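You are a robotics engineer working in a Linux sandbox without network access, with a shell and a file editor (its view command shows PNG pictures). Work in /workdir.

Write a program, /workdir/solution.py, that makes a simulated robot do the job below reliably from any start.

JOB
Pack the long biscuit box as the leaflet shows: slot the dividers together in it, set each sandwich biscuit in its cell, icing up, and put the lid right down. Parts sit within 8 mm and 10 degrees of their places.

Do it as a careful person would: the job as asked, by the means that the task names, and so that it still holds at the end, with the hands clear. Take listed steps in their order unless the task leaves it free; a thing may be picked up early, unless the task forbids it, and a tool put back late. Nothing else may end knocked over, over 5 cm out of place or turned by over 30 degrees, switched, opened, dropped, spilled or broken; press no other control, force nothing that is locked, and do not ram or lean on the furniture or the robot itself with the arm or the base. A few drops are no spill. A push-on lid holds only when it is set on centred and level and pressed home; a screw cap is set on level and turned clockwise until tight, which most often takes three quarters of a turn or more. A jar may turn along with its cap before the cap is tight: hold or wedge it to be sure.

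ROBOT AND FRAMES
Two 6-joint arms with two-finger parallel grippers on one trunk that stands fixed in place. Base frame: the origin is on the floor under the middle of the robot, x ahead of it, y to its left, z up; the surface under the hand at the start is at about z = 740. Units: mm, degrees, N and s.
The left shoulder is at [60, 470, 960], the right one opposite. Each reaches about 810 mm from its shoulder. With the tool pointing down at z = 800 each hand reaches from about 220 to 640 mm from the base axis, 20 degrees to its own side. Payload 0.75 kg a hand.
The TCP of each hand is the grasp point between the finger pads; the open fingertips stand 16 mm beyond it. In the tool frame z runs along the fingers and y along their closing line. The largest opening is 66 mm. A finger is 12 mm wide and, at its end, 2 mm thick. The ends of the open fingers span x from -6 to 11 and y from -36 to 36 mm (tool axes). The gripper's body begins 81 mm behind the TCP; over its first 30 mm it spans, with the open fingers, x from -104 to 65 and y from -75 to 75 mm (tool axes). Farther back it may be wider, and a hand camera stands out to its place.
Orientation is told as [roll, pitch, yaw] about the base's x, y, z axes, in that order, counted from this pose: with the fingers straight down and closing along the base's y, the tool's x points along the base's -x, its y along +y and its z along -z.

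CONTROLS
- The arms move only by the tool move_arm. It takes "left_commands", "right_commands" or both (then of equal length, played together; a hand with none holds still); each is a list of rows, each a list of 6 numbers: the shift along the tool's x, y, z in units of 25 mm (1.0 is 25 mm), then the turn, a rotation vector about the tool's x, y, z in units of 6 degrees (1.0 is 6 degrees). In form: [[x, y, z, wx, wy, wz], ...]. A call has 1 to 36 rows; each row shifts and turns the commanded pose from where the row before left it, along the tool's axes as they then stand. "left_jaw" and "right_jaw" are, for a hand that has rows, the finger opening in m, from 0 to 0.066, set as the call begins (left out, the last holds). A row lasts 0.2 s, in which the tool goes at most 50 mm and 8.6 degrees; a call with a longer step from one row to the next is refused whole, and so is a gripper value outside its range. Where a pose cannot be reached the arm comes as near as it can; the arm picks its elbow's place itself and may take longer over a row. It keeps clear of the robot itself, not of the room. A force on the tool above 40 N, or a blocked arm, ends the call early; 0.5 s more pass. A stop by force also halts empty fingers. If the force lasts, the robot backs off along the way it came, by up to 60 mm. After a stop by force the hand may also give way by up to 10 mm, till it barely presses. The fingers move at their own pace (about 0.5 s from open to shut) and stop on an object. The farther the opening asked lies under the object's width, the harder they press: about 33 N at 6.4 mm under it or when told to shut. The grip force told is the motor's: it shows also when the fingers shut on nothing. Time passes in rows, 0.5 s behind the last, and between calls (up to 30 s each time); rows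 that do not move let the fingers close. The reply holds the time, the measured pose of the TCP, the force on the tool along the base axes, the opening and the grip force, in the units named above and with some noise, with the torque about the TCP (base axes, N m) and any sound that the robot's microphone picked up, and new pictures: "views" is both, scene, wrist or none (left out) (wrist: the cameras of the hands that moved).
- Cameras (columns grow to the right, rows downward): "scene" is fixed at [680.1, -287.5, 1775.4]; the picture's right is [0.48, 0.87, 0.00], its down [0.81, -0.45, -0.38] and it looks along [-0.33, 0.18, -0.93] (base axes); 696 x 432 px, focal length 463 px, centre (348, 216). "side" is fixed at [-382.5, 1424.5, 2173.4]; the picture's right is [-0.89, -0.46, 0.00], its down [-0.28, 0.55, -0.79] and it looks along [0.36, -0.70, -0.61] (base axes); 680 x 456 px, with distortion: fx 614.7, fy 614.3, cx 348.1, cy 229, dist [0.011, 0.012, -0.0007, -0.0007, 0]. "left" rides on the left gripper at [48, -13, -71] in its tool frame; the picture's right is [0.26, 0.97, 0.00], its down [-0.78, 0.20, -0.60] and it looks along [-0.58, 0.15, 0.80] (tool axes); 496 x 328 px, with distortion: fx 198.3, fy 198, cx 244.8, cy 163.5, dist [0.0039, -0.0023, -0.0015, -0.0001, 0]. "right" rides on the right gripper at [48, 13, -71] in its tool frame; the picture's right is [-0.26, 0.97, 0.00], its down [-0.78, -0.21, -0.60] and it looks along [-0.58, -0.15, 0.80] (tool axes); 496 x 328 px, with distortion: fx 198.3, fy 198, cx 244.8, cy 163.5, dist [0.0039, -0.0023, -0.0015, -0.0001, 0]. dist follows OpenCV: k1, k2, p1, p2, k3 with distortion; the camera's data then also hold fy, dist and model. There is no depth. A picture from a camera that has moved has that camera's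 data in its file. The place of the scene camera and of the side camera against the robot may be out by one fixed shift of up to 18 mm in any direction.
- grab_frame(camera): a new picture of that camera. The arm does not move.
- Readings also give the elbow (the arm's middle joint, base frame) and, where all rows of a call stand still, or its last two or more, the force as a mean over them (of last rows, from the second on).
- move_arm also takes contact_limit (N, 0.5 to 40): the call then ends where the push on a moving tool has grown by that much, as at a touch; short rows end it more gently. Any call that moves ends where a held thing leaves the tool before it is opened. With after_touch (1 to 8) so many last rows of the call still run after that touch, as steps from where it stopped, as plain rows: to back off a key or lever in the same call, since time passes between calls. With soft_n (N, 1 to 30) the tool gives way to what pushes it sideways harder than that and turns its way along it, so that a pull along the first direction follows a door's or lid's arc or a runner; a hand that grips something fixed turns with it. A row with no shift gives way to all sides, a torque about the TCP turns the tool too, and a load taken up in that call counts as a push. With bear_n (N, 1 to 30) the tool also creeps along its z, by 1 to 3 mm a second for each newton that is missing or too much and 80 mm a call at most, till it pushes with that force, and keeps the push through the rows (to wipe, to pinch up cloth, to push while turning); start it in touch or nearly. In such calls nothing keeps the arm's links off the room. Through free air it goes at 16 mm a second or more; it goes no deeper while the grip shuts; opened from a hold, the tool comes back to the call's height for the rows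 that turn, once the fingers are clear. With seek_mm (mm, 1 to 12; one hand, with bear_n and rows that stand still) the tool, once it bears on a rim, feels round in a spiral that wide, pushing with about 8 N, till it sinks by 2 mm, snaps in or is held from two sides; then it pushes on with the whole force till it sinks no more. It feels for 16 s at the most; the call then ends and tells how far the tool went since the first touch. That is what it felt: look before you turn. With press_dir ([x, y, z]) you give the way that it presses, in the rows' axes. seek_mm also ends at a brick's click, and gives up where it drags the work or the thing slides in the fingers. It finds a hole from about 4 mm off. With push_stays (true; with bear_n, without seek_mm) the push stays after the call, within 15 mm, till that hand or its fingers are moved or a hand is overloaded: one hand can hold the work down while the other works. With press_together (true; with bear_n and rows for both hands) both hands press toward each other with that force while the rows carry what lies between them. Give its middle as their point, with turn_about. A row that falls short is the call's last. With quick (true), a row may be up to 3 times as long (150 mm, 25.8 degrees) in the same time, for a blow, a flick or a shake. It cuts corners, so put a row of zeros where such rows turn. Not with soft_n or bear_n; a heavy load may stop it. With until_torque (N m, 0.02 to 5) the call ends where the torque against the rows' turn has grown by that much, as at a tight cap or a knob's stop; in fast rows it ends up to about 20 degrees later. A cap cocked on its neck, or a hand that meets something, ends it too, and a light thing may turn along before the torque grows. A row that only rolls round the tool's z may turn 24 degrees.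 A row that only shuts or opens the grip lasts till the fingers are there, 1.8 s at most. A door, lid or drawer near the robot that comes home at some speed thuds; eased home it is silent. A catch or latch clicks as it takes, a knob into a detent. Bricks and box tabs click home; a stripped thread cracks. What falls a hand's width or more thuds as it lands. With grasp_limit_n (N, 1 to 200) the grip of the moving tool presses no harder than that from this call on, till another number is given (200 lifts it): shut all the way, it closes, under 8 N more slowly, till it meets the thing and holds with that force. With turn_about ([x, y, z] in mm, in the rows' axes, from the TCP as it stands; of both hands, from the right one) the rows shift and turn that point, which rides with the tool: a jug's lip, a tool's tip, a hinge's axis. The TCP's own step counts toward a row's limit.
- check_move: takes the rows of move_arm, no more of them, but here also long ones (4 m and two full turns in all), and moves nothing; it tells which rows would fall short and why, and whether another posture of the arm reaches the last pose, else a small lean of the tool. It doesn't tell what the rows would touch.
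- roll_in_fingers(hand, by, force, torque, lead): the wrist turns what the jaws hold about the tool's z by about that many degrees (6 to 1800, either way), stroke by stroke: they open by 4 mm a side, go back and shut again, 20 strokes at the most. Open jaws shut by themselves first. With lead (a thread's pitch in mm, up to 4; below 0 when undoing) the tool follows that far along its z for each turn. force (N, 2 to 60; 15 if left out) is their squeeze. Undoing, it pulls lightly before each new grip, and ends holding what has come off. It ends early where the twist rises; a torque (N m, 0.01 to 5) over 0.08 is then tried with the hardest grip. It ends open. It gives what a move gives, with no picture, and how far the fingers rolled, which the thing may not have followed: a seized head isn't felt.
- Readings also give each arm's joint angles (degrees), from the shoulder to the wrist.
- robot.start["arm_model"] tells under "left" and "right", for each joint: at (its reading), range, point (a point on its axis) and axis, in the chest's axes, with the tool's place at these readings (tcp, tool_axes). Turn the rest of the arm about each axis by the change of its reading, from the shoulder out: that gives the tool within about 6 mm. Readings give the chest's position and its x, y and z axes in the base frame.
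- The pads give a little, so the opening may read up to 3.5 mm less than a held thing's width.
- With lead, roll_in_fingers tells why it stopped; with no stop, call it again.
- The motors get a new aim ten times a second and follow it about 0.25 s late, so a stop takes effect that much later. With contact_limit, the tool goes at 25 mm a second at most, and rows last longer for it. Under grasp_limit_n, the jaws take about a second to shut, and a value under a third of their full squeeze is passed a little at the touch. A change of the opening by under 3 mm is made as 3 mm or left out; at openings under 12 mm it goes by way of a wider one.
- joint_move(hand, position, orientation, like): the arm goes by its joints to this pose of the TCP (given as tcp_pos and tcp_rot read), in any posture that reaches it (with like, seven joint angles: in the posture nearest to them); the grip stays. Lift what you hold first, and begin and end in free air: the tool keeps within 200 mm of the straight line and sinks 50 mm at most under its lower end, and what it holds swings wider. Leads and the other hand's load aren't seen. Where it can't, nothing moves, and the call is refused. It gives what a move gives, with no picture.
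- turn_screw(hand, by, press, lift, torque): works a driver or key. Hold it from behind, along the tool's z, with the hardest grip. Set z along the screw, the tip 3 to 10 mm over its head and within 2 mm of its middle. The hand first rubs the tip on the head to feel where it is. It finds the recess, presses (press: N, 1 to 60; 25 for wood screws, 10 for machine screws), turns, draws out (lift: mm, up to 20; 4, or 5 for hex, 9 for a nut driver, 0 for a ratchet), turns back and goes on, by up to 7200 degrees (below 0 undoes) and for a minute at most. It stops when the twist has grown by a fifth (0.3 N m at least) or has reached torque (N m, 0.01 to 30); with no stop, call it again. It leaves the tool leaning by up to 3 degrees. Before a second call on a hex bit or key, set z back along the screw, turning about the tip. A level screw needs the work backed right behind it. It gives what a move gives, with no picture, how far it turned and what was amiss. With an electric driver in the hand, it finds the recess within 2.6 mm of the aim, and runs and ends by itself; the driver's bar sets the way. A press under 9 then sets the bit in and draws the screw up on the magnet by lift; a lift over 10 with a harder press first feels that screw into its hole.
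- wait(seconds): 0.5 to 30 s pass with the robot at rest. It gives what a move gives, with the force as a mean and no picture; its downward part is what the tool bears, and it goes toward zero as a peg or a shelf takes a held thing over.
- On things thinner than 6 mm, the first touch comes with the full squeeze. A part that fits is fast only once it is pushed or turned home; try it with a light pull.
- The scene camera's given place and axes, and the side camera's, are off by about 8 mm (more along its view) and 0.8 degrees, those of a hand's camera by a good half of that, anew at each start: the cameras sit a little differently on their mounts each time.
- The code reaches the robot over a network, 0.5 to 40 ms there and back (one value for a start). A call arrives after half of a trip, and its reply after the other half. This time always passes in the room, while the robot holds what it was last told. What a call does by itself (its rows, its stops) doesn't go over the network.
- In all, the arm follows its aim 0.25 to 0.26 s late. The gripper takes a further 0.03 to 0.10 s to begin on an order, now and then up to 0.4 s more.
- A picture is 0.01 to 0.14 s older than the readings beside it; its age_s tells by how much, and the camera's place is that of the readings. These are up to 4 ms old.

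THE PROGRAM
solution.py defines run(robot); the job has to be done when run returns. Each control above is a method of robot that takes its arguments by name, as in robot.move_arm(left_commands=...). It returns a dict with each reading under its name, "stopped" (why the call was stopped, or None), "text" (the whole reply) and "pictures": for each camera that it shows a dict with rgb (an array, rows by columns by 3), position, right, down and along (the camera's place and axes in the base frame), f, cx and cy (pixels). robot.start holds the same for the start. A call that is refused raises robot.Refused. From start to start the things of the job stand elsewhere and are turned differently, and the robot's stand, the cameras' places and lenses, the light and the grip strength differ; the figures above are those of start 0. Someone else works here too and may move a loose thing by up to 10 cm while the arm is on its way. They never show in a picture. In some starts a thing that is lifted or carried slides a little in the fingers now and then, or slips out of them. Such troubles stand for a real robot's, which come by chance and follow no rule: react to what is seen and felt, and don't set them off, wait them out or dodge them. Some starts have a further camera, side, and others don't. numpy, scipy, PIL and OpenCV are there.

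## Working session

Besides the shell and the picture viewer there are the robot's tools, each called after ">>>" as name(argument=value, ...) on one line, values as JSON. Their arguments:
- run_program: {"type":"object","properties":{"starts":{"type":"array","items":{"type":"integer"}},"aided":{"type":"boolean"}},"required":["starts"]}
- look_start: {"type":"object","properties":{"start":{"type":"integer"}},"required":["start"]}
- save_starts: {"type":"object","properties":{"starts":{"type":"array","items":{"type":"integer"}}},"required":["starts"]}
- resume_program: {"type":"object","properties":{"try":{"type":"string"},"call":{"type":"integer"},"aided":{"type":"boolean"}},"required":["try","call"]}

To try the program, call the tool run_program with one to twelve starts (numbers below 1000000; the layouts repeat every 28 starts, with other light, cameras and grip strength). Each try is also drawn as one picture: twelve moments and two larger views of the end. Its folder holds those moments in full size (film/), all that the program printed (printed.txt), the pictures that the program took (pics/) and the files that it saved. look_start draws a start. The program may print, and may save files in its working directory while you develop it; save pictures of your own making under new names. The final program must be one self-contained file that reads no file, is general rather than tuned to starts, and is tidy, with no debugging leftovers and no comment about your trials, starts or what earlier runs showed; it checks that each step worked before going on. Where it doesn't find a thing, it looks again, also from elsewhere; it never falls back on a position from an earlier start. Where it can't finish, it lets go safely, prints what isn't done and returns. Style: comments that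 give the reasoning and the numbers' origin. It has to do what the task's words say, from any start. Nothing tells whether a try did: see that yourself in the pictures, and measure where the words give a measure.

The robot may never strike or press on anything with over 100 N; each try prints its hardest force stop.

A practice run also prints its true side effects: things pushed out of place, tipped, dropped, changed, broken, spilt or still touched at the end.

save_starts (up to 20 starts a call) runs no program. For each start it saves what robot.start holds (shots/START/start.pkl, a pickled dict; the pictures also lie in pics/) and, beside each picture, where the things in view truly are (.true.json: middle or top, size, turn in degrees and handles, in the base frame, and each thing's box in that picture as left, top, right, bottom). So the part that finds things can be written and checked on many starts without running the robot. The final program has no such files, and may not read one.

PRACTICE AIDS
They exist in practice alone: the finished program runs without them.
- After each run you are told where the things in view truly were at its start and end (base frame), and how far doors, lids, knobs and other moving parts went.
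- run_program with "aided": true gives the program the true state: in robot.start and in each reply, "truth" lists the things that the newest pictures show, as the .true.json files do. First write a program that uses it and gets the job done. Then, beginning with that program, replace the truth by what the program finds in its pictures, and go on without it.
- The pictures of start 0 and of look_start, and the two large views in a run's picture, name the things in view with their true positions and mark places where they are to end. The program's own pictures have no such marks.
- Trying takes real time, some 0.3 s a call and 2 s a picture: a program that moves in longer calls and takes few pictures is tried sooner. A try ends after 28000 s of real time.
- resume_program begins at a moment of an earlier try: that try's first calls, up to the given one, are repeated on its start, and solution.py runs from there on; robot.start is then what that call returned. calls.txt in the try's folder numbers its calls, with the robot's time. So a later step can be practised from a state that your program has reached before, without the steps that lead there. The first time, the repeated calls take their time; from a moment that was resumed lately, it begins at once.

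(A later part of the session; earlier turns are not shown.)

```bash
cd /workdir && cat src/60_control.py
```

```text
# ---------------------------------------------------------------------------------------------
# Moving and looking with one arm.
# ---------------------------------------------------------------------------------------------

FULL_STRETCH = 604.0
JOINT_RANGE = np.array([(-175, 175), (-104, 70), (2, 178), (-175, 175), (-105, 126), (-175, 175)])
PARK = {"left": flat(300, 420, 960, 0) @ DOWN, "right": flat(320, -440, 960, 0) @ DOWN}
# The robot keeps knuckles and camera off its own bench, which check_move puts at x = 171.
BENCH_EDGE, BENCH_TOP = 176.0, 865.0
HAND_CORNERS = [(x, y, -30) for x in (-25, 25) for y in (-59, 59)] + [(65, -20, -81), (65, 20, -81)]
# Friction lets each joint trail its aim by about this much, either way, and the arm sags. At the
# shoulder both grow with the reach; these are the values at 480 mm.
TRAIL = np.array([0.2, 0.72, 0.4, 0.12, 0.12, 0.28])
SAG = np.array([0.0, -1.0, -0.4, 0.0, -0.1, 0.0])
LEAST_STEP = np.array([0.05, 0.1, 0.1, 0.15, 0.15, 0.15])
# The true joint angles differ from the read ones by a fixed part and a part that varies with the
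# posture (standard deviations, degrees).
FIXED_ERROR = np.array([0.7, 0.7, 0.7, 3.0, 3.0, 3.0])
VARYING_ERROR = np.array([0.15, 0.3, 0.3, 0.6, 0.6, 0.6])
# The squeeze (N) under which a biscuit is apt to slip, and the force limit that lifts all limits.
FIRM, HARD = 2.3, (200.0,)


class Trouble(Exception):
    """A step didn't work."""


def between(side, A, B, part):
    """A pose on the way from A to B. The wrist goes straight, so it stays within reach, and the
    hand turns the way round that the last joint allows."""
    wrists, yaws, leans = [], [], []
    for T in (A, B):
        q = joints(side, T)
        wrists.append(T[:3, 3] - WRIST_TO_TCP * T[:3, 2])
        yaws.append(q[0] - q[5] + wrap(yaw_of(T @ DOWN) - q[0] + q[5]))
        leans.append(unstep(turn("z", -yaws[-1]) @ T @ DOWN) * (0, 0, 0, 1, 1, 1))
    wrist, yaw, lean, height = ((1 - part) * a + part * b for a, b in (wrists, yaws, leans, (A[2, 3], B[2, 3])))
    T = turn("z", yaw) @ step(lean) @ DOWN
    T[:3, 3] = *(wrist + WRIST_TO_TCP * T[:3, 2])[:2], height
    return T


class Hand:
    """One arm. Poses given to it and told by it are true ones, as far as it has learnt them."""

    def __init__(self, robot, side):
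        self.robot, self.side = robot, side
        self.unlearn()
        self.sag = SAG
        self.mount = self.view = None
        self.held = self.grip = self.first_grip = self.width = self.source = None
        self.note(robot.start)
        self.anchor(joints(side, PARK[side]))

    def unlearn(self):
        """Knows nothing yet of the joints' error: its fixed part, its present value and its spread."""
        self.fixed, self.offset, self.spread, self.seen_at = None, np.zeros(6), np.diag(FIXED_ERROR ** 2), None

    def note(self, reply):
        self.reply = reply
        angles = Rotation.from_euler("xyz", reply[self.side + "_tcp_rot"], degrees=True)
        self.read = pose(reply[self.side + "_tcp_pos"], angles.as_matrix()) @ DOWN
        self.q = joints(self.side, self.read)
        self.opening, self.squeeze = reply[self.side + "_opening"], reply[self.side + "_grip_force"]

    @property
    def T(self):
        return forward(self.side, self.q + self.offset)

    def reaches(self, T, margin=0.0):
        """Whether the arm can take a pose, with a margin in mm or, at most of the joints, in degrees."""
        q, corners = joints(self.side, T), apply(T, HAND_CORNERS)
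        spare = 2 + margin * np.array([1, 0.2, 1, 1, 1, 1])
        return (stretch(self.side, T) < FULL_STRETCH - margin and q[4] > 5
                and ((corners[:, 0] > BENCH_EDGE + margin) | (corners[:, 2] > BENCH_TOP + margin)).all()
                and (np.abs(q - JOINT_RANGE.mean(axis=1)) < np.ptp(JOINT_RANGE, axis=1) / 2 - spare).all())

    def load(self, T):
        return np.array([1, apart(T, pose(SHOULDER[self.side])) / 480, 1, 1, 1, 1])

    def idle(self):
        """The aim at which the arm rests where it is."""
        return self.q + self.load(self.read) * self.sag

    def anchor(self, aim):
        """Rows count from the commanded pose, which no reading tells and which slowly strays from
        their sum. A move by the joints, in free air, makes it known."""
        T = forward(self.side, aim) @ DOWN
        angles = Rotation.from_matrix(T[:3, :3]).as_euler("xyz", degrees=True)
        self.note(self.robot.joint_move(hand=self.side, position=T[:3, 3].tolist(), orientation=angles.tolist(),
                                        like=self.reply[self.side + "_joint angles"]))
        self.aim = aim

    def play(self, aims, jaw=None, **options):
        """Sends a row for each of these joint aims. Tells whether they all ran."""
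        rows = []
        for a, b in zip([self.aim] + aims, aims):
            whole = unstep(inv(forward(self.side, a)) @ forward(self.side, b))
            parts = np.linspace(0, 1, int(max(norm(whole[:3]) / 48, norm(whole[3:]) / 8)) + 2)
            poses = [forward(self.side, a + part * (b - a)) for part in parts]
            rows += [(unstep(inv(A) @ B) / (25, 25, 25, 6, 6, 6)).tolist() for A, B in zip(poses, poses[1:])]
        if jaw is not None:
            options[self.side + "_jaw"] = jaw / 1000
        for first in range(0, len(rows), 36):
            self.note(self.robot.move_arm(**{self.side + "_commands": rows[first:first + 36]}, **options))
            if self.reply["stopped"]:
                # The robot then aims to stay where it has got to.
                self.aim = self.idle()
                return False
        self.aim = aims[-1]
        return True

    def move(self, *goals, pace=30.0, touching=False, jaw=None):
        """Goes through the goals at up to pace mm a row, each joint aimed ahead by its trail."""
        path, A = [], self.T
        for B in goals:
            if not self.reaches(B):
                raise Trouble(f"the {self.side} arm can't reach {B[:3, 3].round()}")
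            probe = [between(self.side, A, B, part) for part in np.linspace(0, 1, 13)]
            moves = np.array([unstep(inv(a) @ b) for a, b in zip(probe, probe[1:])])
            rows = 12 * max(norm(moves[:, :3]).max() / pace, norm(moves[:, 3:]).max() / min(pace / 4, 6.0))
            parts = np.linspace(0, 1, int(rows) + 2)[1:]
            if B is goals[-1]:
                # A joint that is eased to rest ends the same way behind its aim each time.
                parts = np.r_[parts[:-1], 1 - parts[0] * np.array([0.4, 0.12, 0.0])]
            path += [between(self.side, A, B, part) for part in parts]
            A = B
        track = np.array([self.q] + [joints(self.side, T) - self.offset for T in path])
        ways = np.zeros_like(track)
        for j in range(6):
            # Between its turning points a joint goes one way. One that has next to no way to go is
            # aimed at the middle of its play, where it stays put.
            steps = np.diff(track[:, j])
            turns = np.r_[0, np.flatnonzero(steps[1:] * steps[:-1] <= 0) + 1, len(steps)]
            for a, b in zip(turns, turns[1:]):
                if abs(track[b, j] - track[a, j]) > LEAST_STEP[j]:
                    ways[a + 1:b + 1, j] = np.sign(steps[a])
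        aims = [q + self.load(T) * (self.sag + way * TRAIL) for q, way, T in zip(track[1:], ways[1:], path)]
        done = self.play(aims, jaw)
        if done and not touching:
            # Each move ends with a millimetre or so of chance error, so only part of a miss is learnt.
            self.sag = np.clip(self.sag + 0.3 * (track[-1] - self.q), SAG - 1, SAG + 1)
            done = norm(self.T[:3, 3] - A[:3, 3]) < 15
        return done

    def settle(self, T, within, points=((0, 0, TIP),), tries=6):
        """Comes down on T again and again, till some points of the tool rest close enough to their places.

        A small step alone would stick or overshoot; a run-up from above repeats to half a millimetre.
        """
        for _ in range(tries):
            miss = apply(self.T, points) - apply(T, points)
            if norm(miss[:, :2]).max() < within and np.abs(miss[:, 2]).max() < 2 * within + 0.3:
                break
            self.move(shift(z=5) @ T, T, pace=2.5)

    def relax(self):
        """Aims each joint within its friction of where it is, so that the arm presses on nothing."""
        play = 0.7 * self.load(self.read) * TRAIL
        self.play([np.clip(self.aim, self.idle() - play, self.idle() + play)])

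    def wait(self, seconds):
        self.note(self.robot.wait(seconds=seconds))

    def set_jaw(self, opening, **options):
        self.play([self.aim] * 2, opening, **options)

    def shut(self, limits=HARD):
        """Shuts the fingers, which hunt for their force limit for up to two seconds. They go by steps,
        and may stop at the mere touch of a soft thing. Then they shut anew, with the next limit."""
        wide = self.opening
        for attempt, limit in enumerate(limits):
            if attempt:
                self.set_jaw(wide)
            self.set_jaw(0.0, grasp_limit_n=limit)
            squeezes = []
            for seconds in (1.0, 0.5, 0.5):
                self.wait(seconds)
                squeezes.append(self.squeeze)
            if np.median(squeezes) > FIRM:
                break

    def holds(self):
        """Fingers that have lost their thing go on shutting."""
        return self.opening > 0.5 * self.width

    def strain(self, T):
        """How awkward a pose is: near full stretch, near the end of the roll, or with the wrist
        straight, where its two rolls work against each other."""
        if not self.reaches(T, 7):
            return np.inf
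        q = joints(self.side, T)
        return ((max(stretch(self.side, T) - 545, 0) / 25) ** 2 + (q[5] / 130) ** 4 + (q[3] / 70) ** 2
                + (max(30 - q[4], 0) / 10) ** 2)

    def look(self):
        """A new picture. What was learnt of the arm's error in another posture fades."""
        self.play([self.aim], views="wrist")
        view = self.view = View(self.reply["pictures"][self.side])
        if self.mount is None:
            mount, share = find_mount(view, inv(self.read) @ view.T, self.opening)
            if share < 0.7:
                return None
            self.mount = mount
        if self.seen_at is not None:
            keep = np.exp(-norm(self.q - self.seen_at) / 30)
            if self.fixed is not None:
                self.offset = self.fixed + keep * (self.offset - self.fixed)
                self.spread = keep ** 2 * self.spread[:6, :6]
            self.spread[:6, :6] += np.diag(2 * (1 - keep ** 2) * VARYING_ERROR ** 2 + 0.03 ** 2)
        self.seen_at = self.q
        view.T = self.T @ self.mount
        hide_fingers(view, self.mount, self.opening)
        return view

    def locate(self, thing, T, others, doubt, least):
        """Measures, in the last picture, a thing that stands about at T, and the arm's own error
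        with it. doubt tells how far its x, y, z and yaw may be out; None goes on from the last
        measurement of a thing that has stayed put. Tells whether the least share of it showed."""
        prior = self.spread if doubt is None else block_diag(self.spread[:6, :6], np.diag(doubt) ** 2)
        root = np.linalg.cholesky(prior)
        # Close up, the box's own walls may not fix its place along them; the dividers' tops do.
        cards = [other for other in others
                 if thing.kind is BOX and other.seat is not None and other.kind in (LONG, SHORT)]
        matched = [(thing.kind.shape, thing.T)] + [(card.kind.shape.crest(), card.T) for card in cards]
        passive = [(other.kind.shape, other.T) for other in others if other not in cards]

        def seen(v, shapes):
            x = root @ v
            U = inv(forward(self.side, self.q + self.offset + x[:6]) @ self.mount) @ T @ flat(*x[6:]) @ inv(thing.T)
            return [(shape, U @ place) for shape, place in shapes]

        def covers(v):
            return seen(v, passive) + ([(self.held.kind.shape, inv(self.mount) @ self.grip)] if self.held else [])

        reaches = (20, 14, 9, 5, 3, 2) if thing.kind.radius > 30 else (14, 9, 5, 3, 2)
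        fit = None
        # A long thing's sides fit well even where its ends don't, so a poor fit is tried from farther along.
        for along in (0, -16, 16) if thing.kind.radius > 100 and doubt is not None else (0,):
            if fit is None or fit.share < 0.8:
                anew = fit_outline(self.view, lambda v: seen(v, matched), np.ones(10), covers, reaches,
                                   np.linalg.solve(root, along * np.eye(10)[7]))
                fit = anew if fit is None or anew.share > fit.share + 0.05 else fit
        # A fit that has to bend the arm by over 4.5 standard deviations lies on the wrong edges.
        if fit.share < least or fit.matched < max(25, 48 * least) or norm(fit.x[:10 if doubt is None else 6]) > 4.5:
            return False
        x = root @ fit.x
        self.spread = root @ np.linalg.inv(np.eye(10) + fit.information) @ root.T
        self.offset = self.offset + x[:6]
        self.view.T = self.T @ self.mount
        thing.T = T @ flat(*x[6:])
        return True

    def locate_held(self, others, doubt):
        """Measures, in the last picture, how the held thing sits in the fingers. doubt is the play
        that a grip leaves it; in case it has slid, a much wider play is tried as well."""
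        covers = [(other.kind.shape, inv(self.view.T) @ other.T) for other in others]
        kind = self.held.kind
        # A biscuit is soft: it shows as narrow as the opening, and a little longer for that.
        narrow = min(self.opening / breadth(kind, inv(self.grip)), 1) if kind in BISCUITS else 1
        squash = about(self.grip[:3, 3] * (1, 0, 1), np.diag([narrow ** -0.3, narrow, 1, 1]))

        def grip(x):
            return about((0, 0, TIP), step(x)) @ self.grip

        near, far = (fit_outline(self.view, lambda x: [(kind.shape, inv(self.mount) @ squash @ grip(x))],
                                 np.multiply(doubt, wider), lambda x: covers, reaches)
                     for wider, reaches in ((1, (12, 8, 5, 3, 2)), (4, (30, 24, 18, 12, 8, 5, 3, 2))))
        fit = far if far.share > max(near.share + 0.15, 0.6) and far.matched > near.matched + 3 else near
        # Much of the outline may be lost in the hand's shadow or against a like colour.
        if fit.share < 0.3 or fit.matched < 8:
            return False
        self.grip = grip(fit.x)
        self.held.T = self.T @ self.grip
        return True
```

```bash
cd /workdir && cat src/80_job.py
```

```text
# ---------------------------------------------------------------------------------------------
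# Checking what has been packed.
# ---------------------------------------------------------------------------------------------

# How far a part may be from its seat: sideways, in height, tilted and turned. These lie inside the
# job's 8 mm and 10 degrees by what a picture may err. The lid may have pushed the box along.
LIMITS = {LONG: (4, 3.5, 1.8, 2), SHORT: (5, 4, 5, 7.5), LID: (25, 4, 2, 8),
          HEART: (7.5, 5, 8, 9), FLOWER: (7.5, 5, 8, 9), ROUND: (7.5, 5, 8, 16)}


def faults(kind, seat, found):
    error = inv(seat) @ found
    return np.abs([norm(error[:2, 3]), error[2, 3], tilt_of(error), yaw_of(error)]) > LIMITS[kind]


def examine(table, hand, part):
    """Where a packed part lies in the box; None if it doesn't show. The hand's last picture serves
    first. A fault is believed only when a second view shows one too."""
    seen = []
    for yaw in (None, 0, 50, -50):
        if yaw is None or (table.overlook(hand, part.T[:3, 3], 200, yaw)
                           and (part.kind is LID or table.see(hand, table.box))):
            found = table.measure(hand, part)
            if found is not None:
                seen.append(found)
                if len(seen) == 2 or not faults(part.kind, part.seat, found).any():
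                    break
    return seen[-1] if seen else None


def glance(table, hand, box=True):
    """Looks down past the opened fingers."""
    hand.set_jaw(OPEN)
    hand.look()
    if box and not table.see(hand, table.box):
        table.see_box(hand)


def confirm(table, hand, part):
    """Makes sure that a part sits in its seat. One that doesn't counts as loose again."""
    found = examine(table, hand, part)
    # A swivelled divider narrows the cells beside it, which matters till they are filled.
    swivel = 4.5 if any(kind in BISCUITS and apart(seat, part.seat) < PITCH for kind, seat in undone(table)) else 7.5
    for _ in range(2 if part.kind is SHORT else 0):
        if found is not None and not faults(SHORT, part.seat, found)[:3].any() and abs(yaw_of(found)) > swivel:
            square_up(table, part.seat)
            found = examine(table, table.right, part)
    if found is None:
        table.forget(part)
        raise Trouble(f"the {part.kind.name} doesn't show in its place")
    if faults(part.kind, part.seat, found).any():
        part.T, part.seat, part.level_doubt = table.box.T @ found, None, 2.0
        raise Trouble(f"the {part.kind.name} doesn't sit right")
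    if part.kind is SHORT:
        part.T = table.box.T @ part.seat @ turn("z", yaw_of(found))


# ---------------------------------------------------------------------------------------------
# The dividers.
# ---------------------------------------------------------------------------------------------

# The pads square up a card between them, so it can only slide and turn in its own plane.
CARD_PLAY = (3, 0.4, 3, 0.5, 2, 0.5)
CARD_OPENING = 20.0
ASKEW = 23.0
# Up to this cost of a grip, the arm keeps some 25 mm of its reach in hand for steering a card.
EASY = 3.4
CARD_GRIPS = {LONG: [((lean / 15) ** 2, pinch(0, -100, CARD_HEIGHT - 8, 90, lean)) for lean in (0, 10, 20, 30)],
              SHORT: [((lean / 20) ** 2, pinch(-22 + lean / 6, 0, CARD_HEIGHT - 7, 0, lean))
                      for lean in range(0, 46, 5)]}


def draw_box(table, goal):
    """Slides the box to another pose, by the long divider in it."""
    hand = table.right
    _, grip = easiest(hand, CARD_GRIPS[LONG], table.box.T)
    table.approach(hand, table.box, shift(z=FLOOR) @ grip, CARD_OPENING)
    hand.shut()
    table.carry(hand, goal @ inv(table.box.T) @ hand.T, pace=3, touching=True)
    hand.relax()
    hand.set_jaw(CARD_OPENING)
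    table.rise(hand)
    table.see_box(hand)


def fetch_card(table, kind, seat):
    """The dividers stand on the mat to the right of the box, the short ones behind the long one."""
    hand = table.right
    cards = table.find(hand, kind, MAT, table.box.T[:2, 3] + (-30 if kind is LONG else 100, -330), 4)

    def plan(box):
        """The easiest grip, with the box at this pose. A divider is the same from either end."""
        goal = box @ seat
        return cheapest((*easiest(hand, CARD_GRIPS[kind], T, goal, goal @ turn("z", ASKEW * (kind is SHORT))), card, T)
                        for card in cards for T in (card.T, card.T @ turn("z", 180)))

    if kind is SHORT and plan(table.box.T)[0] > EASY:
        # The slot lies out of easy reach, so the box is drawn and swung just far enough toward the
        # shoulder: its middle by 38 mm at the most, which still counts as in its place.
        way = (SHOULDER[hand.side] - table.box.T[:3, 3]) * (1, 1, 0)
        goals = [pose(20 * part * way / norm(way)) @ table.box.T @ about((0, -100, 0), turn("z", 12 * part))
                 for part in (0.5, 0.75, 1)]
        draw_box(table, next((goal for goal in goals if plan(goal)[0] < EASY - 1.2), goals[-1]))
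    cost, grip, card, card.T = plan(table.box.T)
    if not np.isfinite(cost):
        raise Trouble(f"no grip reaches both the {kind.name} and its place")
    table.take(hand, card, grip, CARD_OPENING, (0.3, 4.0))


def insert_long(table, hand, seat):
    """The long divider has 1 mm of play all round, less than the arm's error over its length. So
    it is held near its right end, where the camera sees it, and its left end is dipped in first
    and slid into the corner, which then guides it."""
    def slanted(x, y, z, yaw, dip):
        return shift(x, y, z) @ about((0, -128, 0), turn("z", yaw) @ turn("x", -dip))

    # The fingers hide the far end, so against the box a picture tells little about the slant.
    play = np.multiply(CARD_PLAY, (1, 1, 1, 1, 0.1, 1))
    for height in (RIM + 16 + DROOP, RIM + 16):
        table.offer(hand, slanted(0, -8, height, -1.5, 0), CARD_PLAY)
    table.put(hand, slanted(0, -8, RIM + 18, -1.5, 2), slanted(0, -8, RIM + 4, -1.5, 4.2), pace=4)
    table.put(hand, slanted(-1, -4, RIM + 4, 0, 4.2), slanted(-1, 1, RIM + 4, 0, 4.2), pace=2, touching=True)
    table.inspect(hand, play, sunk=True)
    table.put(hand, slanted(-1, 1.2, RIM + 7, -0.2, 4.2), slanted(-1, 1.2, RIM - 7, -0.2, 3), pace=2, touching=True)
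    table.inspect(hand, play, sunk=True)
    # Drawn back, the far end is free of the wall, where its friction would have a long lever.
    table.put(hand, slanted(0, -1.5, RIM - 10, 0, 3), shift(0, -1, -1) @ seat, pace=3, touching=True)
    if apply(inv(table.box.T) @ hand.held.T, (0, -100, 0))[2] > FLOOR + 4:
        raise Trouble("the long divider doesn't go down")
    return CARD_OPENING


def insert_short(table, hand, seat):
    """A short divider goes past the rim askew, which gives its ends 4 mm of room, and is then
    turned square, so that the walls centre it over the funnel of the long divider's slot."""
    y = seat[1, 3]
    table.offer(hand, flat(0, y, RIM + 14, ASKEW), CARD_PLAY)
    table.put(hand, flat(0, y, RIM + 3, ASKEW), pace=4)
    table.steady(hand, flat(0, y, RIM + 3, ASKEW), 1.5)
    table.put(hand, flat(0, y, RIM - 6, ASKEW), pace=3, touching=True)
    for _ in range(3):
        table.put(hand, flat(0, y, RIM - 8, 0), pace=10, touching=True)
        table.inspect(hand, CARD_PLAY, sunk=True)
        # The two slots meet 12 mm over the seat. The card sticks on the funnel, unless it is waggled.
        table.put(hand, shift(z=15) @ seat, pace=2.5, touching=True)
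        table.steady(hand, shift(z=15) @ seat, 1.2)
        table.put(hand, *(shift(0, aside, z) @ seat for aside, z in ((0, 11), (-2, 9), (2, 7), (-2, 5), (0, 3))),
                  pace=1.5, touching=True)
        if (inv(table.box.T @ seat) @ hand.held.T)[2, 3] < 7:
            table.put(hand, shift(z=-2) @ seat, pace=2.5, touching=True)
            return CARD_OPENING
    raise Trouble("the short divider doesn't go into its slot")


def square_up(table, seat):
    """A short divider can swivel in its slot. A pinch on its top edge, above the biscuits, sets it square."""
    hand = table.right
    _, grip = easiest(hand, CARD_GRIPS[SHORT], table.box.T @ seat)
    # Near the cells' corners the biscuits leave room for the fingertips.
    x, _, z = apply(grip, WEDGE[:4]).T
    table.approach(hand, table.box, shift(-14 - x.mean(), 0, CARD_HEIGHT - 4 - z.min()) @ seat @ grip, 17.0)
    hand.shut()
    hand.set_jaw(14.0)
    table.rise(hand)
    glance(table, hand)


# ---------------------------------------------------------------------------------------------
# The biscuits.
# ---------------------------------------------------------------------------------------------

# Where the pads find two faces opposite each other: x, y and the tool's yaw.
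HOLDS = {HEART: [(x, y, yaw + half) for half in (0, 180) for x, y, yaw in ((6.6, 0, 0), (2, -3.8, 44), (2, 3.8, -44))],
         FLOWER: [(0, 0, yaw) for yaw in range(30, 360, 60)],
         ROUND: [(0, 0, yaw) for yaw in range(0, 360, 15)]}
# The fingers pass their limit by up to 3 N, which then stays well under the 7 N that dent baked goods.
GENTLE = 1.0, 1.0, 1.0, 1.5, 1.5, 2.0, 2.0, 2.5, 2.5, 3.0
BISCUIT_PLAY = (3, 2, 2, 2, 3, 5)


def fall(kind, grip, place):
    """How far the opened fingers have to stay above their grip on a biscuit at this pose in the
    box, so that each clears the walls of the cell that it dips into by 1.2 mm."""
    height = 0.0
    for side in (1, -1):
        points = apply(place @ grip, on_finger(WEDGE_EDGES, side, breadth(kind, grip) + 3))
        x, y, _ = points[:4].mean(axis=0)
        middle = np.copysign(PITCH / 2, x), PITCH * np.clip(np.round(y / PITCH), -2, 2)
        top = np.where((np.abs(points[:, :2]) > (50, 126)).any(axis=1), RIM, FLOOR + CARD_HEIGHT)
        height = np.max(top - points[:, 2], where=(np.abs(points[:, :2] - middle) > 23.8).any(axis=1), initial=height)
    return height


def biscuit_grips(kind, *places):
    """Grips on a biscuit, the dearer the less deep they get at these poses in the box. Leaning by
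    over 35 degrees there, the hand's camera would hit the rim."""
    options = []
    for (x, y, yaw), lean in itertools.product(HOLDS[kind], range(0, 36 if places else 50, 7)):
        grip = pinch(x, y, BISCUIT_HEIGHT - 4, yaw, lean)
        options.append(((lean / 20) ** 2 + sum((fall(kind, grip, place) / 7) ** 2 for place in places), grip))
    return options


def in_box(table, thing):
    """A list of the thing's pose in the box, which is empty if it lies elsewhere."""
    return [inv(table.box.T) @ thing.T] if over(table.box, thing.T) else []


def leeway(table, biscuit, grip):
    """The room that a biscuit's neighbours leave beside the fingers, when these just touch it."""
    fingers = np.vstack([on_finger(WEDGE_EDGES, side, breadth(biscuit.kind, grip)) for side in (1, -1)])
    room = np.inf
    for other in [] if in_box(table, biscuit) else table.around(biscuit):
        points = apply(inv(other.T) @ biscuit.T @ grip, fingers)
        low, sides = points[points[:, 2] < other.kind.height + 3, :2], other.kind.sides
        room = np.min((low @ sides[:, :2].T + sides[:, 2]).max(axis=1), initial=room)
    return room


def roomy(table, biscuit, options):
    """The same grips, the dearer the less leeway they have. A finger that comes down on a
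    neighbour's edge flips it up."""
    return [(cost + (max(12 - leeway(table, biscuit, grip), 0) / 2) ** 2, grip) for cost, grip in options]


def take_biscuit(table, hand, biscuit, grip):
    width = breadth(biscuit.kind, grip)
    # The fingers go down midway between the biscuit and a close neighbour.
    opening = width + np.clip(leeway(table, biscuit, grip), 6, 17)
    for place in in_box(table, biscuit):
        # In a cell the fingers have just room, and only near the top.
        grip, opening = shift(z=min(fall(biscuit.kind, grip, place), 4)) @ grip, width + 4
    # A biscuit is soft, and gives by up to 8 mm.
    table.take(hand, biscuit, grip, opening, (width - 13, width + 4), GENTLE)


def take_stock(table):
    """Finds the biscuits on the tray to the left. They stand alike, so the hearts tell how all face."""
    hearts = table.find(table.left, HEART, TRAY, SPOTS["left"][0], 4)
    table.front = np.median([yaw_of(heart.T) for heart in hearts])
    for yaw in (None, 0, 55, -55):
        wanted = {kind: sum(k is kind for k, _ in PLAN) - len(table.loose(kind)) for kind in BISCUITS}
        middle = np.mean([thing.T[:2, 3] for kind in BISCUITS for thing in table.loose(kind)], axis=0)
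        if any(wanted.values()) and (yaw is None or table.overlook(table.left, (*middle, TABLE), 270, yaw)):
            for kind, most in wanted.items():
                table.spot(table.left, kind, TRAY, middle, most)
    # From afar, the flutes of a round biscuit are too fine to tell its turn.
    for biscuit in table.loose(ROUND):
        biscuit.T = flat(*biscuit.T[:3, 3], table.front)


def hand_over(table, biscuit, taker, options, goal):
    """Where no arm reaches both the biscuit and its cell, the other one sets it down half way."""
    giver = table.left if taker is table.right else table.right
    if table.spots is None:
        table.spots = table.clearing()
    spots = []
    for x, y, room in table.spots:
        S = shift(x, y, TABLE)
        # 40 mm are room for the open fingers beside a wall.
        if not any(over(thing, S, 40) if thing.kind in (BOX, LID) else apart(thing.T, S) < 62
                   for thing in table.things if thing is not biscuit and thing.seat is None):
            far = max(norm(S[:2, 3] - shoulder[:2]) for shoulder in SHOULDER.values())
            cost = (max(32 - room, 0) / 4) ** 2 + (max(far - 530, 0) / 30) ** 2 + (max(265 - x, 0) / 12) ** 2
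            spots.append((cost, S))
    gives = roomy(table, biscuit, biscuit_grips(biscuit.kind, *in_box(table, biscuit)))
    gives, takes = ([option for option in grips if np.isfinite(hand.strain(T @ option[1]))] or grips
                    for hand, grips, T in ((giver, gives, biscuit.T), (taker, options, goal)))
    plans = [(np.inf, None, None)]
    for tried, (cost, spot) in enumerate(sorted(spots, key=lambda spot: spot[0])[:45:3]):
        if tried >= 3 and np.isfinite(cheapest(plans)[0]):
            break
        for rest in (spot @ turn("z", yaw) for yaw in range(-180, 180, 30)):
            giving, grip = easiest(giver, gives, biscuit.T, rest)
            plans.append((cost + giving + easiest(taker, takes, rest, goal)[0], grip, rest))
    _, grip, rest = cheapest(plans)
    if grip is None:
        table.spots = None
        table.miss(biscuit)
        raise Trouble("there is no room on the table to hand a biscuit over")
    take_biscuit(table, giver, biscuit, grip)
    table.set_down(giver, rest, BISCUIT_PLAY)


def fetch_biscuit(table, kind, cell):
    if table.front is None:
        take_stock(table)
    loose = table.find(table.left, kind, TRAY, SPOTS["left"][0])
    # One that has gone astray in the box comes first, alone.
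    loose = [thing for thing in loose if in_box(table, thing)][:1] or loose
    options, goal = biscuit_grips(kind, cell, *in_box(table, loose[0])), table.box.T @ cell
    plans = [(*easiest(hand, roomy(table, thing, options), thing.T, goal), hand, thing)
             for hand in table.hands for thing in loose]
    # Other things being equal, the biscuits that the right arm can reach are kept for its cells.
    cost, grip, hand, biscuit = min(plans, key=lambda plan: plan[0] - plan[3].T[1, 3] / 300)
    if cost > (1e3 if in_box(table, biscuit) else 7):
        options = biscuit_grips(kind, cell)
        hand = min(table.hands, key=lambda hand: easiest(hand, options, goal)[0])
        biscuit = max(loose, key=lambda thing: apart(thing.T, pose(SHOULDER[hand.side])))
        hand_over(table, biscuit, hand, options, goal)
        _, grip = easiest(hand, roomy(table, biscuit, options), biscuit.T, goal)
    take_biscuit(table, hand, biscuit, grip)


def insert_biscuit(table, hand, cell):
    kind, above = hand.held.kind, shift(z=RIM) @ table.nudge @ cell
    table.offer(hand, shift(z=10) @ above, BISCUIT_PLAY)
    table.put(hand, above, pace=3)
    table.steady(hand, above, 1.2)
    grip, low = hand.grip, shift(z=fall(kind, inv(hand.grip), cell) + 0.5 - RIM) @ above
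    table.put(hand, low, pace=4, touching=True)
    found, hand.grip = table.inspect(hand, BISCUIT_PLAY, box=False), grip
    if faults(kind, low, found)[1:3].any():
        # It has swivelled in the fingers, away from the wall. Set down, it stands level again.
        table.nudge = pose(np.r_[found[:2, 2], 0] * 3 / max(norm(found[:2, 2]), 0.15))
        table.put_back()
        raise Trouble(f"the {kind.name} has caught on a wall")
    table.nudge = np.eye(4)
    return breadth(kind, inv(grip)) + 3


# ---------------------------------------------------------------------------------------------
# The lid.
# ---------------------------------------------------------------------------------------------

LID_PLAY = (4, 2, 3, 1.5, 3, 2)
# The bow is 46 mm long and 30 wide. It is best held by its ends, else by two of its corners.
LID_GRIPS = [(cost + (lean / 25) ** 2, pinch(0, 0, LID_HEIGHT + 7 + lean / 15, yaw, lean))
             for yaw, cost in ((0, 0), (33, 2), (-33, 2)) for lean in range(0, 49, 4)]
# The opening beforehand, the widths between which the fingers have to stop, and their force.
BOW_GRIP = OPEN, (38, 60), (25.0,)


def fetch_lid(table, kind, seat):
    if not table.loose(LID) and LID not in table.lost:
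        # A last look at everything, before it is covered.
        table.see_box(table.right)
        for part in table.packed():
            confirm(table, table.right, part)
    lid = table.find(table.right, LID, TABLE, table.box.T[:2, 3] + (150, 0))[0]

    def plan(*places):
        return cheapest((*easiest(hand, LID_GRIPS, lid.T, table.box.T @ place), hand, table.box.T @ place)
                        for hand in table.hands for place in places)

    if plan(seat)[0] > 4 and not in_box(table, lid):
        # A grip that reaches so far is a poor one for fitting the lid: it is laid across the box first.
        _, grip, hand, rest = plan(*(flat(0, 0, RIM, yaw) for yaw in (-55, -40, -25, 25, 40, 55)))
        table.take(hand, lid, grip, *BOW_GRIP)
        table.set_down(hand, rest, LID_PLAY)
    _, grip, hand, _ = plan(seat)
    table.take(hand, lid, grip, *BOW_GRIP)


def insert_lid(table, hand, seat):
    """The lid has 1.5 mm of play, so one corner is hooked over the box's corner first and drawn
    against it; the rest then comes down square."""
    def hooked(out, z, slant):
        return shift(-out, -out, z) @ about((-57, -135, 0), turn("x", 1.7 * slant) @ turn("y", -4 * slant))

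    table.offer(hand, hooked(5, RIM + 12, 0), LID_PLAY)
    table.put(hand, hooked(5, RIM + 12, 1), hooked(5, RIM + 2, 1), pace=3)
    table.inspect(hand, LID_PLAY)
    table.put(hand, hooked(5, RIM + 5, 1), hooked(5, RIM - 6, 1), pace=2.5, touching=True)
    table.put(hand, hooked(-2.5, RIM - 6, 1), pace=2, touching=True)
    table.put(hand, hooked(-1.5, RIM - 8, 0), pace=2, touching=True)
    # Aimed 6 mm too deep, the soft arm presses it home with some 6 N.
    table.put(hand, shift(z=-6) @ seat, pace=2, touching=True)
    if faults(LID, seat, table.inspect(hand, LID_PLAY, box=False))[1:3].any():
        raise Trouble("the lid doesn't go down")
    return OPEN
```

```bash
cd /workdir && cat src/70_table.py src/90_run.py
```

```text
# ---------------------------------------------------------------------------------------------
# Finding things, taking them and carrying them.
# ---------------------------------------------------------------------------------------------

# Spots to look at in a search. A picture from 300 mm covers some 200 mm ahead and 500 mm across.
SPOTS = {"left": [(x, y) for x in (450, 300, 600) for y in (190, -50, 420)],
         "right": [(x, y) for x in (420, 560, 280) for y in (-130, -430, 50)]}
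# Nothing of the job stands higher than the box, so all is carried over this level.
CLEAR = TABLE + RIM + 14
# The long divider's far end sinks by 4 mm for each degree that it slides in the fingers, so it goes higher.
DROOP = 50.0
OPEN = 66.0


def pinch(x, y, z, yaw, lean):
    """A tool pose whose pads, 4 mm above their tips, meet at a point. A lean about the closing
    line draws the wrist back to the camera's side and leaves the pads upright."""
    return flat(x, y, z, yaw) @ turn("y", -lean) @ DOWN @ shift(-1.7, 0, 4 - TIP)


def easiest(hand, options, *stations, lift=48.0):
    """Of (cost, tool pose on a thing) options, the one that is easiest at all the thing's stations
    and at the height lift over them."""
    costs = [cost + max(hand.strain(shift(z=z) @ S @ G) for S in stations for z in {0, lift}) for cost, G in options]
    return min(costs), options[int(np.argmin(costs))][1]


def cheapest(plans):
    return min(plans, key=lambda plan: plan[0])


def over(thing, T, margin=0.0):
    """Whether T lies over the footprint of the box or of the lid."""
    return (np.abs((inv(thing.T) @ T)[:2, 3]) < np.array([57, 135]) + margin).all()


class Table:
    """What is known of the things on the table, and the two hands that work there."""

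    def __init__(self, robot):
        self.hands = self.right, self.left = Hand(robot, "right"), Hand(robot, "left")
        self.things, self.likenesses, self.lost, self.searches = [], [], {}, 0
        self.box = self.front = self.spots = None
        self.nudge = np.eye(4)

    def packed(self):
        return [thing for thing in self.things if thing.seat is not None]

    def loose(self, kind):
        return [thing for thing in self.things if thing.kind is kind and thing.seat is None]

    def holder(self):
        return next((hand for hand in self.hands if hand.held), None)

    def around(self, thing):
        """The things that may cover this one in a picture."""
        return [other for other in self.things if other not in (thing, self.left.held, self.right.held)
                and apart(other.T, thing.T) < other.kind.radius + thing.kind.radius + 40]

    def forget(self, thing):
        """The next search for this kind of thing begins where this one has got lost."""
        self.things.remove(thing)
        self.lost[thing.kind] = thing.T

    def miss(self, thing):
        """A small thing that twice can't be taken counts as a likeness, till a search finds nothing better."""
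        thing.misses += 1
        if thing.misses == 2 and thing.kind not in (LONG, LID) and not over(self.box, thing.T, -12):
            self.things.remove(thing)
            self.likenesses.append(thing)

    def carry(self, hand, *goals, **how):
        """Moves, and makes sure that the arm got through and still holds what it held."""
        done = hand.move(*goals, **how)
        stop = hand.reply["stopped"] or "it is held back"
        if hand.held:
            thing = hand.held
            thing.T = hand.T @ hand.grip
            if not done:
                hand.wait(1.5)
            if not hand.holds():
                hand.held = None
                self.forget(thing)
                raise Trouble(f"the {thing.kind.name} has slipped out of the fingers")
        if not done:
            raise Trouble(f"the {hand.side} arm has stopped short: {stop}")

    def rise(self, hand):
        """Lifts the fingertips, and what they hold, straight up over everything."""
        for attempt in range(3):
            low = apply(hand.T, (0, 0, TIP))[2]
            if hand.held:
                bottom = apply(hand.T @ hand.grip, hand.held.kind.shape.corners)[:, 2].min()
                low = min(low, bottom - DROOP * (hand.held.kind is LONG))
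            if low < CLEAR - 5:
                if attempt:
                    # So far behind its aim, the arm isn't aimed where it is thought to be.
                    hand.aim = hand.idle()
                self.carry(hand, shift(z=CLEAR - low) @ hand.T, pace=8, touching=True)

    def park(self, hand):
        if apart(hand.T, PARK[hand.side]) > 30:
            self.rise(hand)
            self.carry(hand, PARK[hand.side], pace=45)

    def travel(self, hand, T):
        """Goes to T over everything, with the other hand out of the way. Empty fingers open wide."""
        self.park(self.left if hand is self.right else self.right)
        self.rise(hand)
        self.carry(hand, T, pace=25 if hand.held else 45, jaw=None if hand.held else OPEN)

    def overlook(self, hand, point, distance=300.0, yaw=0.0):
        """Shows a point to the hand's camera, 18 degrees off the fingers' line, where they hide nothing."""
        ray = np.array([-np.sin(np.radians(18)), 0, np.cos(np.radians(18))])
        options = []
        for turned, lean in itertools.product(range(-90, 91, 15), range(-10, 50, 5)):
            T = turn("z", yaw + turned) @ turn("y", -lean) @ DOWN @ pose((-48, 0, 71) - distance * ray)
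            options.append(((turned / 45) ** 2 + (lean / 20) ** 2, T))
        cost, T = easiest(hand, options, pose(point), lift=0)
        if np.isfinite(cost):
            self.travel(hand, pose(point) @ T)
            return hand.look()

    def taken(self, view, kind, T, sought=None):
        """Whether a thing of this kind, or a mere likeness of one, is already known where T shows.
        One picture tells little of the distance, so all along the line of sight counts."""
        def sight(place):
            return apply(place, (0, 0, kind.levels[0])) - view.T[:3, 3]

        return any(norm(np.cross(sight(other.T), sight(T))) < 20 * norm(sight(T))
                   for other in self.things + self.likenesses if other.kind is kind and other is not sought)

    def candidates(self, view, kind, base, middle, radius, sought=None):
        """search(), without the places of the other things that are known."""
        found = []
        for score, T in search(view, kind, base, middle, radius):
            # Box and lid are both pink frames, but only the lid has a white ribbon across it.
            ribbon = sample(view.share("card"), view.pixels(apply(T, [(x, 0, LID_HEIGHT) for x in range(-40, 41, 5)])))
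            mistaken = kind in (BOX, LID) and (ribbon.mean() > 0.6) != (kind is LID)
            if kind is SHORT and over(self.box, T, 10):
                # In the box, only what stands across its middle part isn't a piece of the long divider.
                place = inv(self.box.T) @ T
                mistaken = abs(wrap(yaw_of(place), 180)) > 45 or abs(place[1, 3]) > 2 * PITCH
            elif kind is SHORT:
                # The blue mat's edge blends with the wood into a grey line, but a card has mat on both sides.
                beside = [(x, y, 0) for x in range(-45, 46, 10) for y in (-9, 9)]
                mistaken = view.portion("wood", apply(T, beside)) > 0.2
            # Till the arms are calibrated, a picture is laid flat at a wrong slant and matches less well.
            if score > (0.5 if self.box else 0.3) and not mistaken and not self.taken(view, kind, T, sought):
                found.append(T)
        return found

    def spot(self, hand, kind, base, middle, most=1, astray=False):
        """Adds the things of a kind that the hand's last picture shows well to those known.
        One that has gone astray may lie on the table, on tray or mat, or at any height in the box."""
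        found = []
        for T in self.candidates(hand.view, kind, base, middle, 200)[:most + 3]:
            level_doubt = 0.5 if not astray else 8.0 if over(self.box, T, 10) else 3.0
            thing = Thing(kind, facing(kind, T, self.front or 0), level_doubt)
            # The shaded foot of a short divider may blend into the mat.
            least = 0.56 if kind is SHORT else 0.72
            # A corner of the pink box or lid looks like a heart, but a heart on the tray stands alone.
            surroundings = apply(T, kind.shape.points * (1.5, 1.5, 1))
            if kind is HEART and not astray and hand.view.portion("rose", surroundings) > 0.08:
                continue
            if (len(found) < most and hand.view.shows(hand.view.pixels(apply(T, kind.shape.points))).mean() > 0.7
                    and hand.locate(thing, thing.T, self.around(thing), (25, 25, level_doubt, 10), least)
                    and not self.taken(hand.view, kind, thing.T)):
                self.things.append(thing)
                found.append(thing)
        return found

    def find(self, hand, kind, base, near, most=1):
        """The loose things of a kind, or the one that has got lost, which may lie at any height.
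        Looks near a point from three sides, and then all over the table, till such a thing shows."""
        found, bases, astray, last = self.loose(kind), [base], kind in self.lost, self.lost.pop(kind, None)
        if astray:
            near, found, bases = last[:2, 3], [], [base, TABLE + RIM - 10]
            hand = self.left if near[1] > 0 else self.right
        spots = sorted(SPOTS[hand.side], key=lambda spot: norm(np.array(spot) - near))
        # No two searches in a row look from the same side.
        self.searches += not found
        for spot, yaw in [(near, 0), (near, 55), (near, -55)] + [(spot, 0) for spot in spots]:
            if not found and self.overlook(hand, (*spot, TABLE), yaw=yaw + 20 * (self.searches % 3 - 1)):
                for base in bases:
                    found = found or self.spot(hand, kind, base, spot, most, astray)
        if not found:
            self.likenesses.clear()
            if astray and over(self.box, last):
                # Nothing may be packed on top of it.
                self.lost[kind] = last
            raise Trouble(f"no {kind.name} is to be seen")
        for thing in found if astray else []:
            thing.T = facing(kind, thing.T, yaw_of(last))
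        return found

    def see(self, hand, thing):
        """Measures a thing in the hand's last picture: where it was, or else somewhere near."""
        before, doubt = thing.T, (15, 15, thing.level_doubt, 10)
        # Seen edge on, little more of a divider shows than its top.
        found = hand.locate(thing, before, self.around(thing), doubt, 0.4 if thing.kind is SHORT else 0.5)
        if not found:
            for T in self.candidates(hand.view, thing.kind, before[2, 3], before[:2, 3], thing.kind.radius, thing)[:3]:
                T = facing(thing.kind, T, yaw_of(before))
                found = found or hand.locate(thing, T, self.around(thing), doubt, 0.65)
        # A fit may slip by one flute of a round biscuit.
        thing.T = facing(thing.kind, thing.T, yaw_of(before))
        if found and thing is self.box:
            for part in self.packed():
                part.T = thing.T @ inv(before) @ part.T
        return found

    def see_box(self, hand):
        """Looks for the box from farther off, and from more than one side if need be."""
        near = self.box.T[:2, 3]
        for offset, yaw in (((0, 0), 0), ((0, 0), 45), ((0, 0), -45), ((70, 0), 0), ((-70, 0), 0)):
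            if self.overlook(hand, (*(near + offset), TABLE), 280, yaw) and self.see(hand, self.box):
                return
        raise Trouble("the box isn't to be seen")

    def calibrate(self, hand, near):
        """Learns an arm's fixed error from views of the box, which is level and of known size."""
        self.things.clear()
        hand.unlearn()
        box, views = self.find(hand, BOX, TABLE, near)[0], 0
        for y, distance, yaw in ((0, 230, 0), (60, 200, -45), (-60, 200, 45), (0, 280, 20), (0, 260, -20)):
            if views < 3 and self.overlook(hand, apply(box.T, (0, y, RIM)), distance, yaw):
                views += hand.locate(box, box.T, [], None, 0.55)
        if views < 2:
            raise Trouble(f"the box doesn't show clearly to the {hand.side} camera")
        hand.fixed = hand.offset
        return box

    def get_bearings(self):
        """Calibrates both arms. An error at the waist can't be told from the place of the box, so
        the two waists are turned till both arms agree on that place."""
        right = self.calibrate(self.right, SPOTS["right"][0])
        left = self.box = self.calibrate(self.left, right.T[:2, 3])
        levers = [np.cross((0, 0, 1), box.T[:3, 3] - SHOULDER[side])[:2]
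                  for box, side in ((left, "left"), (right, "right"))]
        turns = np.degrees(np.linalg.solve(np.c_[levers[0], -levers[1]], (right.T - left.T)[:2, 3]))
        # A greater difference than the waists can have means that the box was moved in between.
        if np.abs(turns).max() < 3.5 * FIXED_ERROR[0]:
            for hand, angle in zip((self.left, self.right), turns):
                hand.fixed = hand.offset = hand.offset + (angle, 0, 0, 0, 0, 0)
            self.box.T = about(SHOULDER["left"], turn("z", turns[0])) @ left.T

    def approach(self, hand, thing, grip, opening):
        """Brings the fingers, at this opening, to a pose on a thing that is measured just before."""
        first = thing.T
        self.rise(hand)
        with contextlib.suppress(hand.robot.Refused):
            hand.anchor(hand.idle())
        for _ in range(3):
            before = thing.T
            self.travel(hand, shift(z=32) @ before @ grip)
            if not (hand.look() and self.see(hand, thing)):
                if thing is self.box:
                    self.see_box(hand)
                else:
                    self.forget(thing)
                raise Trouble(f"the {thing.kind.name} isn't where it was")
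            if apart(before, thing.T) < 8 and abs(wrap(yaw_of(before) - yaw_of(thing.T))) < 8:
                break
        # The grip was chosen for the first place, and for the neighbours there.
        if apart(first, thing.T) > min(thing.kind.radius, 40):
            raise Trouble(f"the {thing.kind.name} has been moved")
        T = thing.T @ grip
        self.carry(hand, shift(z=16) @ T, pace=5, jaw=opening)
        hand.settle(shift(z=16) @ T, 1.0)
        self.carry(hand, T, pace=3, touching=True)
        if hand.T[2, 3] > T[2, 3] + 5:
            raise Trouble(f"the fingers don't get down to the {thing.kind.name}")
        hand.settle(T, 1.5, tries=2)

    def take(self, hand, thing, grip, opening, widths, limits=HARD):
        """Grips a thing and lifts it. The fingers must stop between the two widths."""
        self.approach(hand, thing, grip, opening)
        hand.shut(limits)
        if not widths[0] < hand.opening < widths[1]:
            hand.set_jaw(opening)
            self.miss(thing)
            raise Trouble(f"the fingers have missed the {thing.kind.name}")
        hand.held, hand.width, hand.source = thing, hand.opening, thing.T
        hand.grip = hand.first_grip = inv(grip)
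        self.rise(hand)

    def put(self, hand, *places, **how):
        """Carries the held thing through these poses in the box's frame."""
        self.carry(hand, *(self.box.T @ place @ inv(hand.grip) for place in places), **how)

    def steady(self, hand, place, within):
        """settle() for the held thing's outermost points, at a pose in the box's frame."""
        hand.settle(self.box.T @ place @ inv(hand.grip), within, apply(hand.grip, hand.held.kind.shape.corners))

    def inspect(self, hand, doubt, box=True, sunk=False):
        """Measures the held thing and the box in one picture; gives the one's pose in the other.
        A divider that is sunk in the box may not stand out there; its last measure then holds."""
        if not (hand.look() and (hand.locate_held(self.around(hand.held), doubt) or sunk)):
            raise Trouble(f"the {hand.held.kind.name} doesn't show in the fingers")
        if box and not self.see(hand, self.box):
            self.see_box(hand)
            raise Trouble("the box isn't where it was")
        hand.held.T = hand.T @ hand.grip
        return inv(self.box.T) @ hand.held.T

    def offer(self, hand, place, doubt):
        """Brings the held thing to a pose over the box, and measures both from there."""
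        for _ in range(4):
            self.travel(hand, self.box.T @ place @ inv(hand.grip))
            if norm(unstep(inv(place) @ self.inspect(hand, doubt))) < 7:
                return
        raise Trouble("the box doesn't stay put")

    def let_go(self, hand, opening, rest):
        """Opens the fingers and draws them out. The thing is taken to have come to rest at rest."""
        # An arm that still pressed would spring forward as the grip opens.
        hand.relax()
        hand.set_jaw(opening)
        hand.held.T, hand.held = rest, None
        self.rise(hand)

    def set_down(self, hand, rest, doubt=None):
        """Sets the held thing down at a pose in the open; with a doubt, it is measured first."""
        self.travel(hand, shift(z=max(CLEAR - rest[2, 3], 14)) @ rest @ inv(hand.grip))
        if doubt and hand.look():
            hand.locate_held(self.around(hand.held), doubt)
        self.carry(hand, shift(z=0.5) @ rest @ inv(hand.grip), pace=4, touching=True)
        self.let_go(hand, min(hand.width + 20, OPEN), rest)

    def put_back(self):
        """Sets what a hand holds down where it came from. However the thing sits in the fingers by
        now, the arm reaches the pose in which it took it."""
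        hand = self.holder()
        if hand:
            hand.grip = hand.first_grip
            self.set_down(hand, shift(z=2) @ hand.source)

    def measure(self, hand, part):
        """The pose in the box's frame, tilted or not, of a packed part that lies in its seat or
        somewhat above it; None if it doesn't show so in the hand's last picture."""
        box = inv(hand.view.T) @ self.box.T
        covers = [(other.kind.shape, inv(hand.view.T) @ other.T) for other in self.around(part)]
        guesses = [part.seat, shift(z=10) @ part.seat]
        if part.kind is SHORT:
            guesses += [part.seat @ turn("z", angle) for angle in (-12, 12)]
        fits = [fit_outline(hand.view, lambda x: [(part.kind.shape, box @ guess @ step(x))],
                            (3, 3, 2, 2, 2, 5), lambda x: covers, (9, 5, 3, 2)) for guess in guesses]
        # The seat is the likeliest, so another guess has to fit clearly better.
        best = int(np.argmax([fit.share - 0.1 * (i > 0) for i, fit in enumerate(fits)]))
        return guesses[best] @ step(fits[best].x) if fits[best].share > 0.5 and fits[best].matched > 15 else None

    def clearing(self):
        """Spots of bare table before the box. Each hand looks, as glare and shadow move with it."""
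        x, y = np.meshgrid(np.arange(140, 520, 2.0), np.arange(-180, 180, 2.0), indexing="ij")
        bare = np.zeros(x.shape, bool)
        for hand in self.hands:
            view = self.overlook(hand, (self.box.T[0, 3] - 110, 0, TABLE), 280)
            if view:
                pixels = view.pixels(np.stack([x, y, 0 * x + TABLE], axis=-1))
                wood = view.shows(pixels) & (sample(view.share("wood"), pixels) > 0.5)
                lit = sample(view.smooth, pixels).max(axis=-1)
                # The floor beyond the edge is brown too, but lies in the dark.
                bare |= wood & (lit > 0.5 * np.percentile(np.r_[lit[wood], 0], 80))
        bare = np.pad(cv2.medianBlur(bare.astype(np.uint8), 5), 1)
        room = 2 * cv2.distanceTransform(bare, cv2.DIST_L2, 5)[1:-1, 1:-1]
        return np.stack([x, y, room], axis=-1)[::5, ::5][room[::5, ::5] > 20]


# ---------------------------------------------------------------------------------------------
# The job.
# ---------------------------------------------------------------------------------------------

# The leaflet's steps, as parts and their seats in the box: the long divider, the short ones, the
# back row of biscuits and the front row, each from the left, and the lid.
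ROWS = {26: (HEART, FLOWER, ROUND, HEART, FLOWER), -26: (FLOWER, HEART, ROUND, FLOWER, HEART)}
# The long divider's bent ends take 3 mm off two of the corner cells, which shifts their middles.
TABS = {(26, 4): 1.5, (-26, 0): -1.5}
PLAN = ([(LONG, shift(z=FLOOR))] + [(SHORT, shift(0, (1.5 - i) * PITCH, FLOOR)) for i in range(4)]
        + [(kind, shift(x, (2 - i) * PITCH + TABS.get((x, i), 0), FLOOR))
           for x, row in ROWS.items() for i, kind in enumerate(row)]
        + [(LID, shift(z=RIM + 2 - LID_HEIGHT))])
WAYS = {LONG: (fetch_card, insert_long), SHORT: (fetch_card, insert_short), LID: (fetch_lid, insert_lid),
        **{kind: (fetch_biscuit, insert_biscuit) for kind in BISCUITS}}


def undone(table):
    return [(kind, seat) for kind, seat in PLAN if not any(part.seat is seat for part in table.packed())]


def pack(table, kind, seat):
    """One step of the leaflet. After a failed attempt the part may still be in a hand."""
    fetch, insert = WAYS[kind]
    if not table.holder():
        fetch(table, kind, seat)
    hand = table.holder()
    part = hand.held
    opening = insert(table, hand, seat)
    part.seat, part.level_doubt = seat, 0.5
    table.let_go(hand, opening, table.box.T @ seat)
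    glance(table, hand, box=kind is not LID)
    # The fingers may have swivelled a short divider beside a biscuit's cell.
    beside = [card for card in table.packed()
              if kind in BISCUITS and card.kind is SHORT and apart(card.seat, seat) < PITCH]
    for checked in [part] + beside:
        confirm(table, hand, checked)


def run(robot):
    table = Table(robot)
    troubles = in_a_row = 0
    while undone(table) and in_a_row < 6 and troubles < 20:
        try:
            # After two failures a new grip may help, but a divider wouldn't stand up again.
            if in_a_row in (2, 4) and undone(table)[0][0] not in CARD_GRIPS:
                table.put_back()
            if table.box is None:
                table.get_bearings()
            pack(table, *undone(table)[0])
            in_a_row = 0
        except (Trouble, robot.Refused) as trouble:
            print(f"Trouble: {trouble}.")
            troubles, in_a_row = troubles + 1, in_a_row + 1
    for finish in (table.put_back, lambda: table.park(table.right), lambda: table.park(table.left)):
        try:
            finish()
        except (Trouble, robot.Refused) as trouble:
            print(f"Trouble: {trouble}.")
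    left_out = ", ".join(kind.name for kind, _ in undone(table))
    print(f"Not done. Still to be packed: {left_out}." if left_out else "The box is packed and its lid is down.")
```

```bash
cd /workdir && cat > solution.py <<'EOF'
def run(robot):
    s = robot.start
    print({k: s[k] for k in s if k.endswith(("opening", "grip_force", "tcp_pos", "time"))})
EOF
echo ok
```

```text
ok
```

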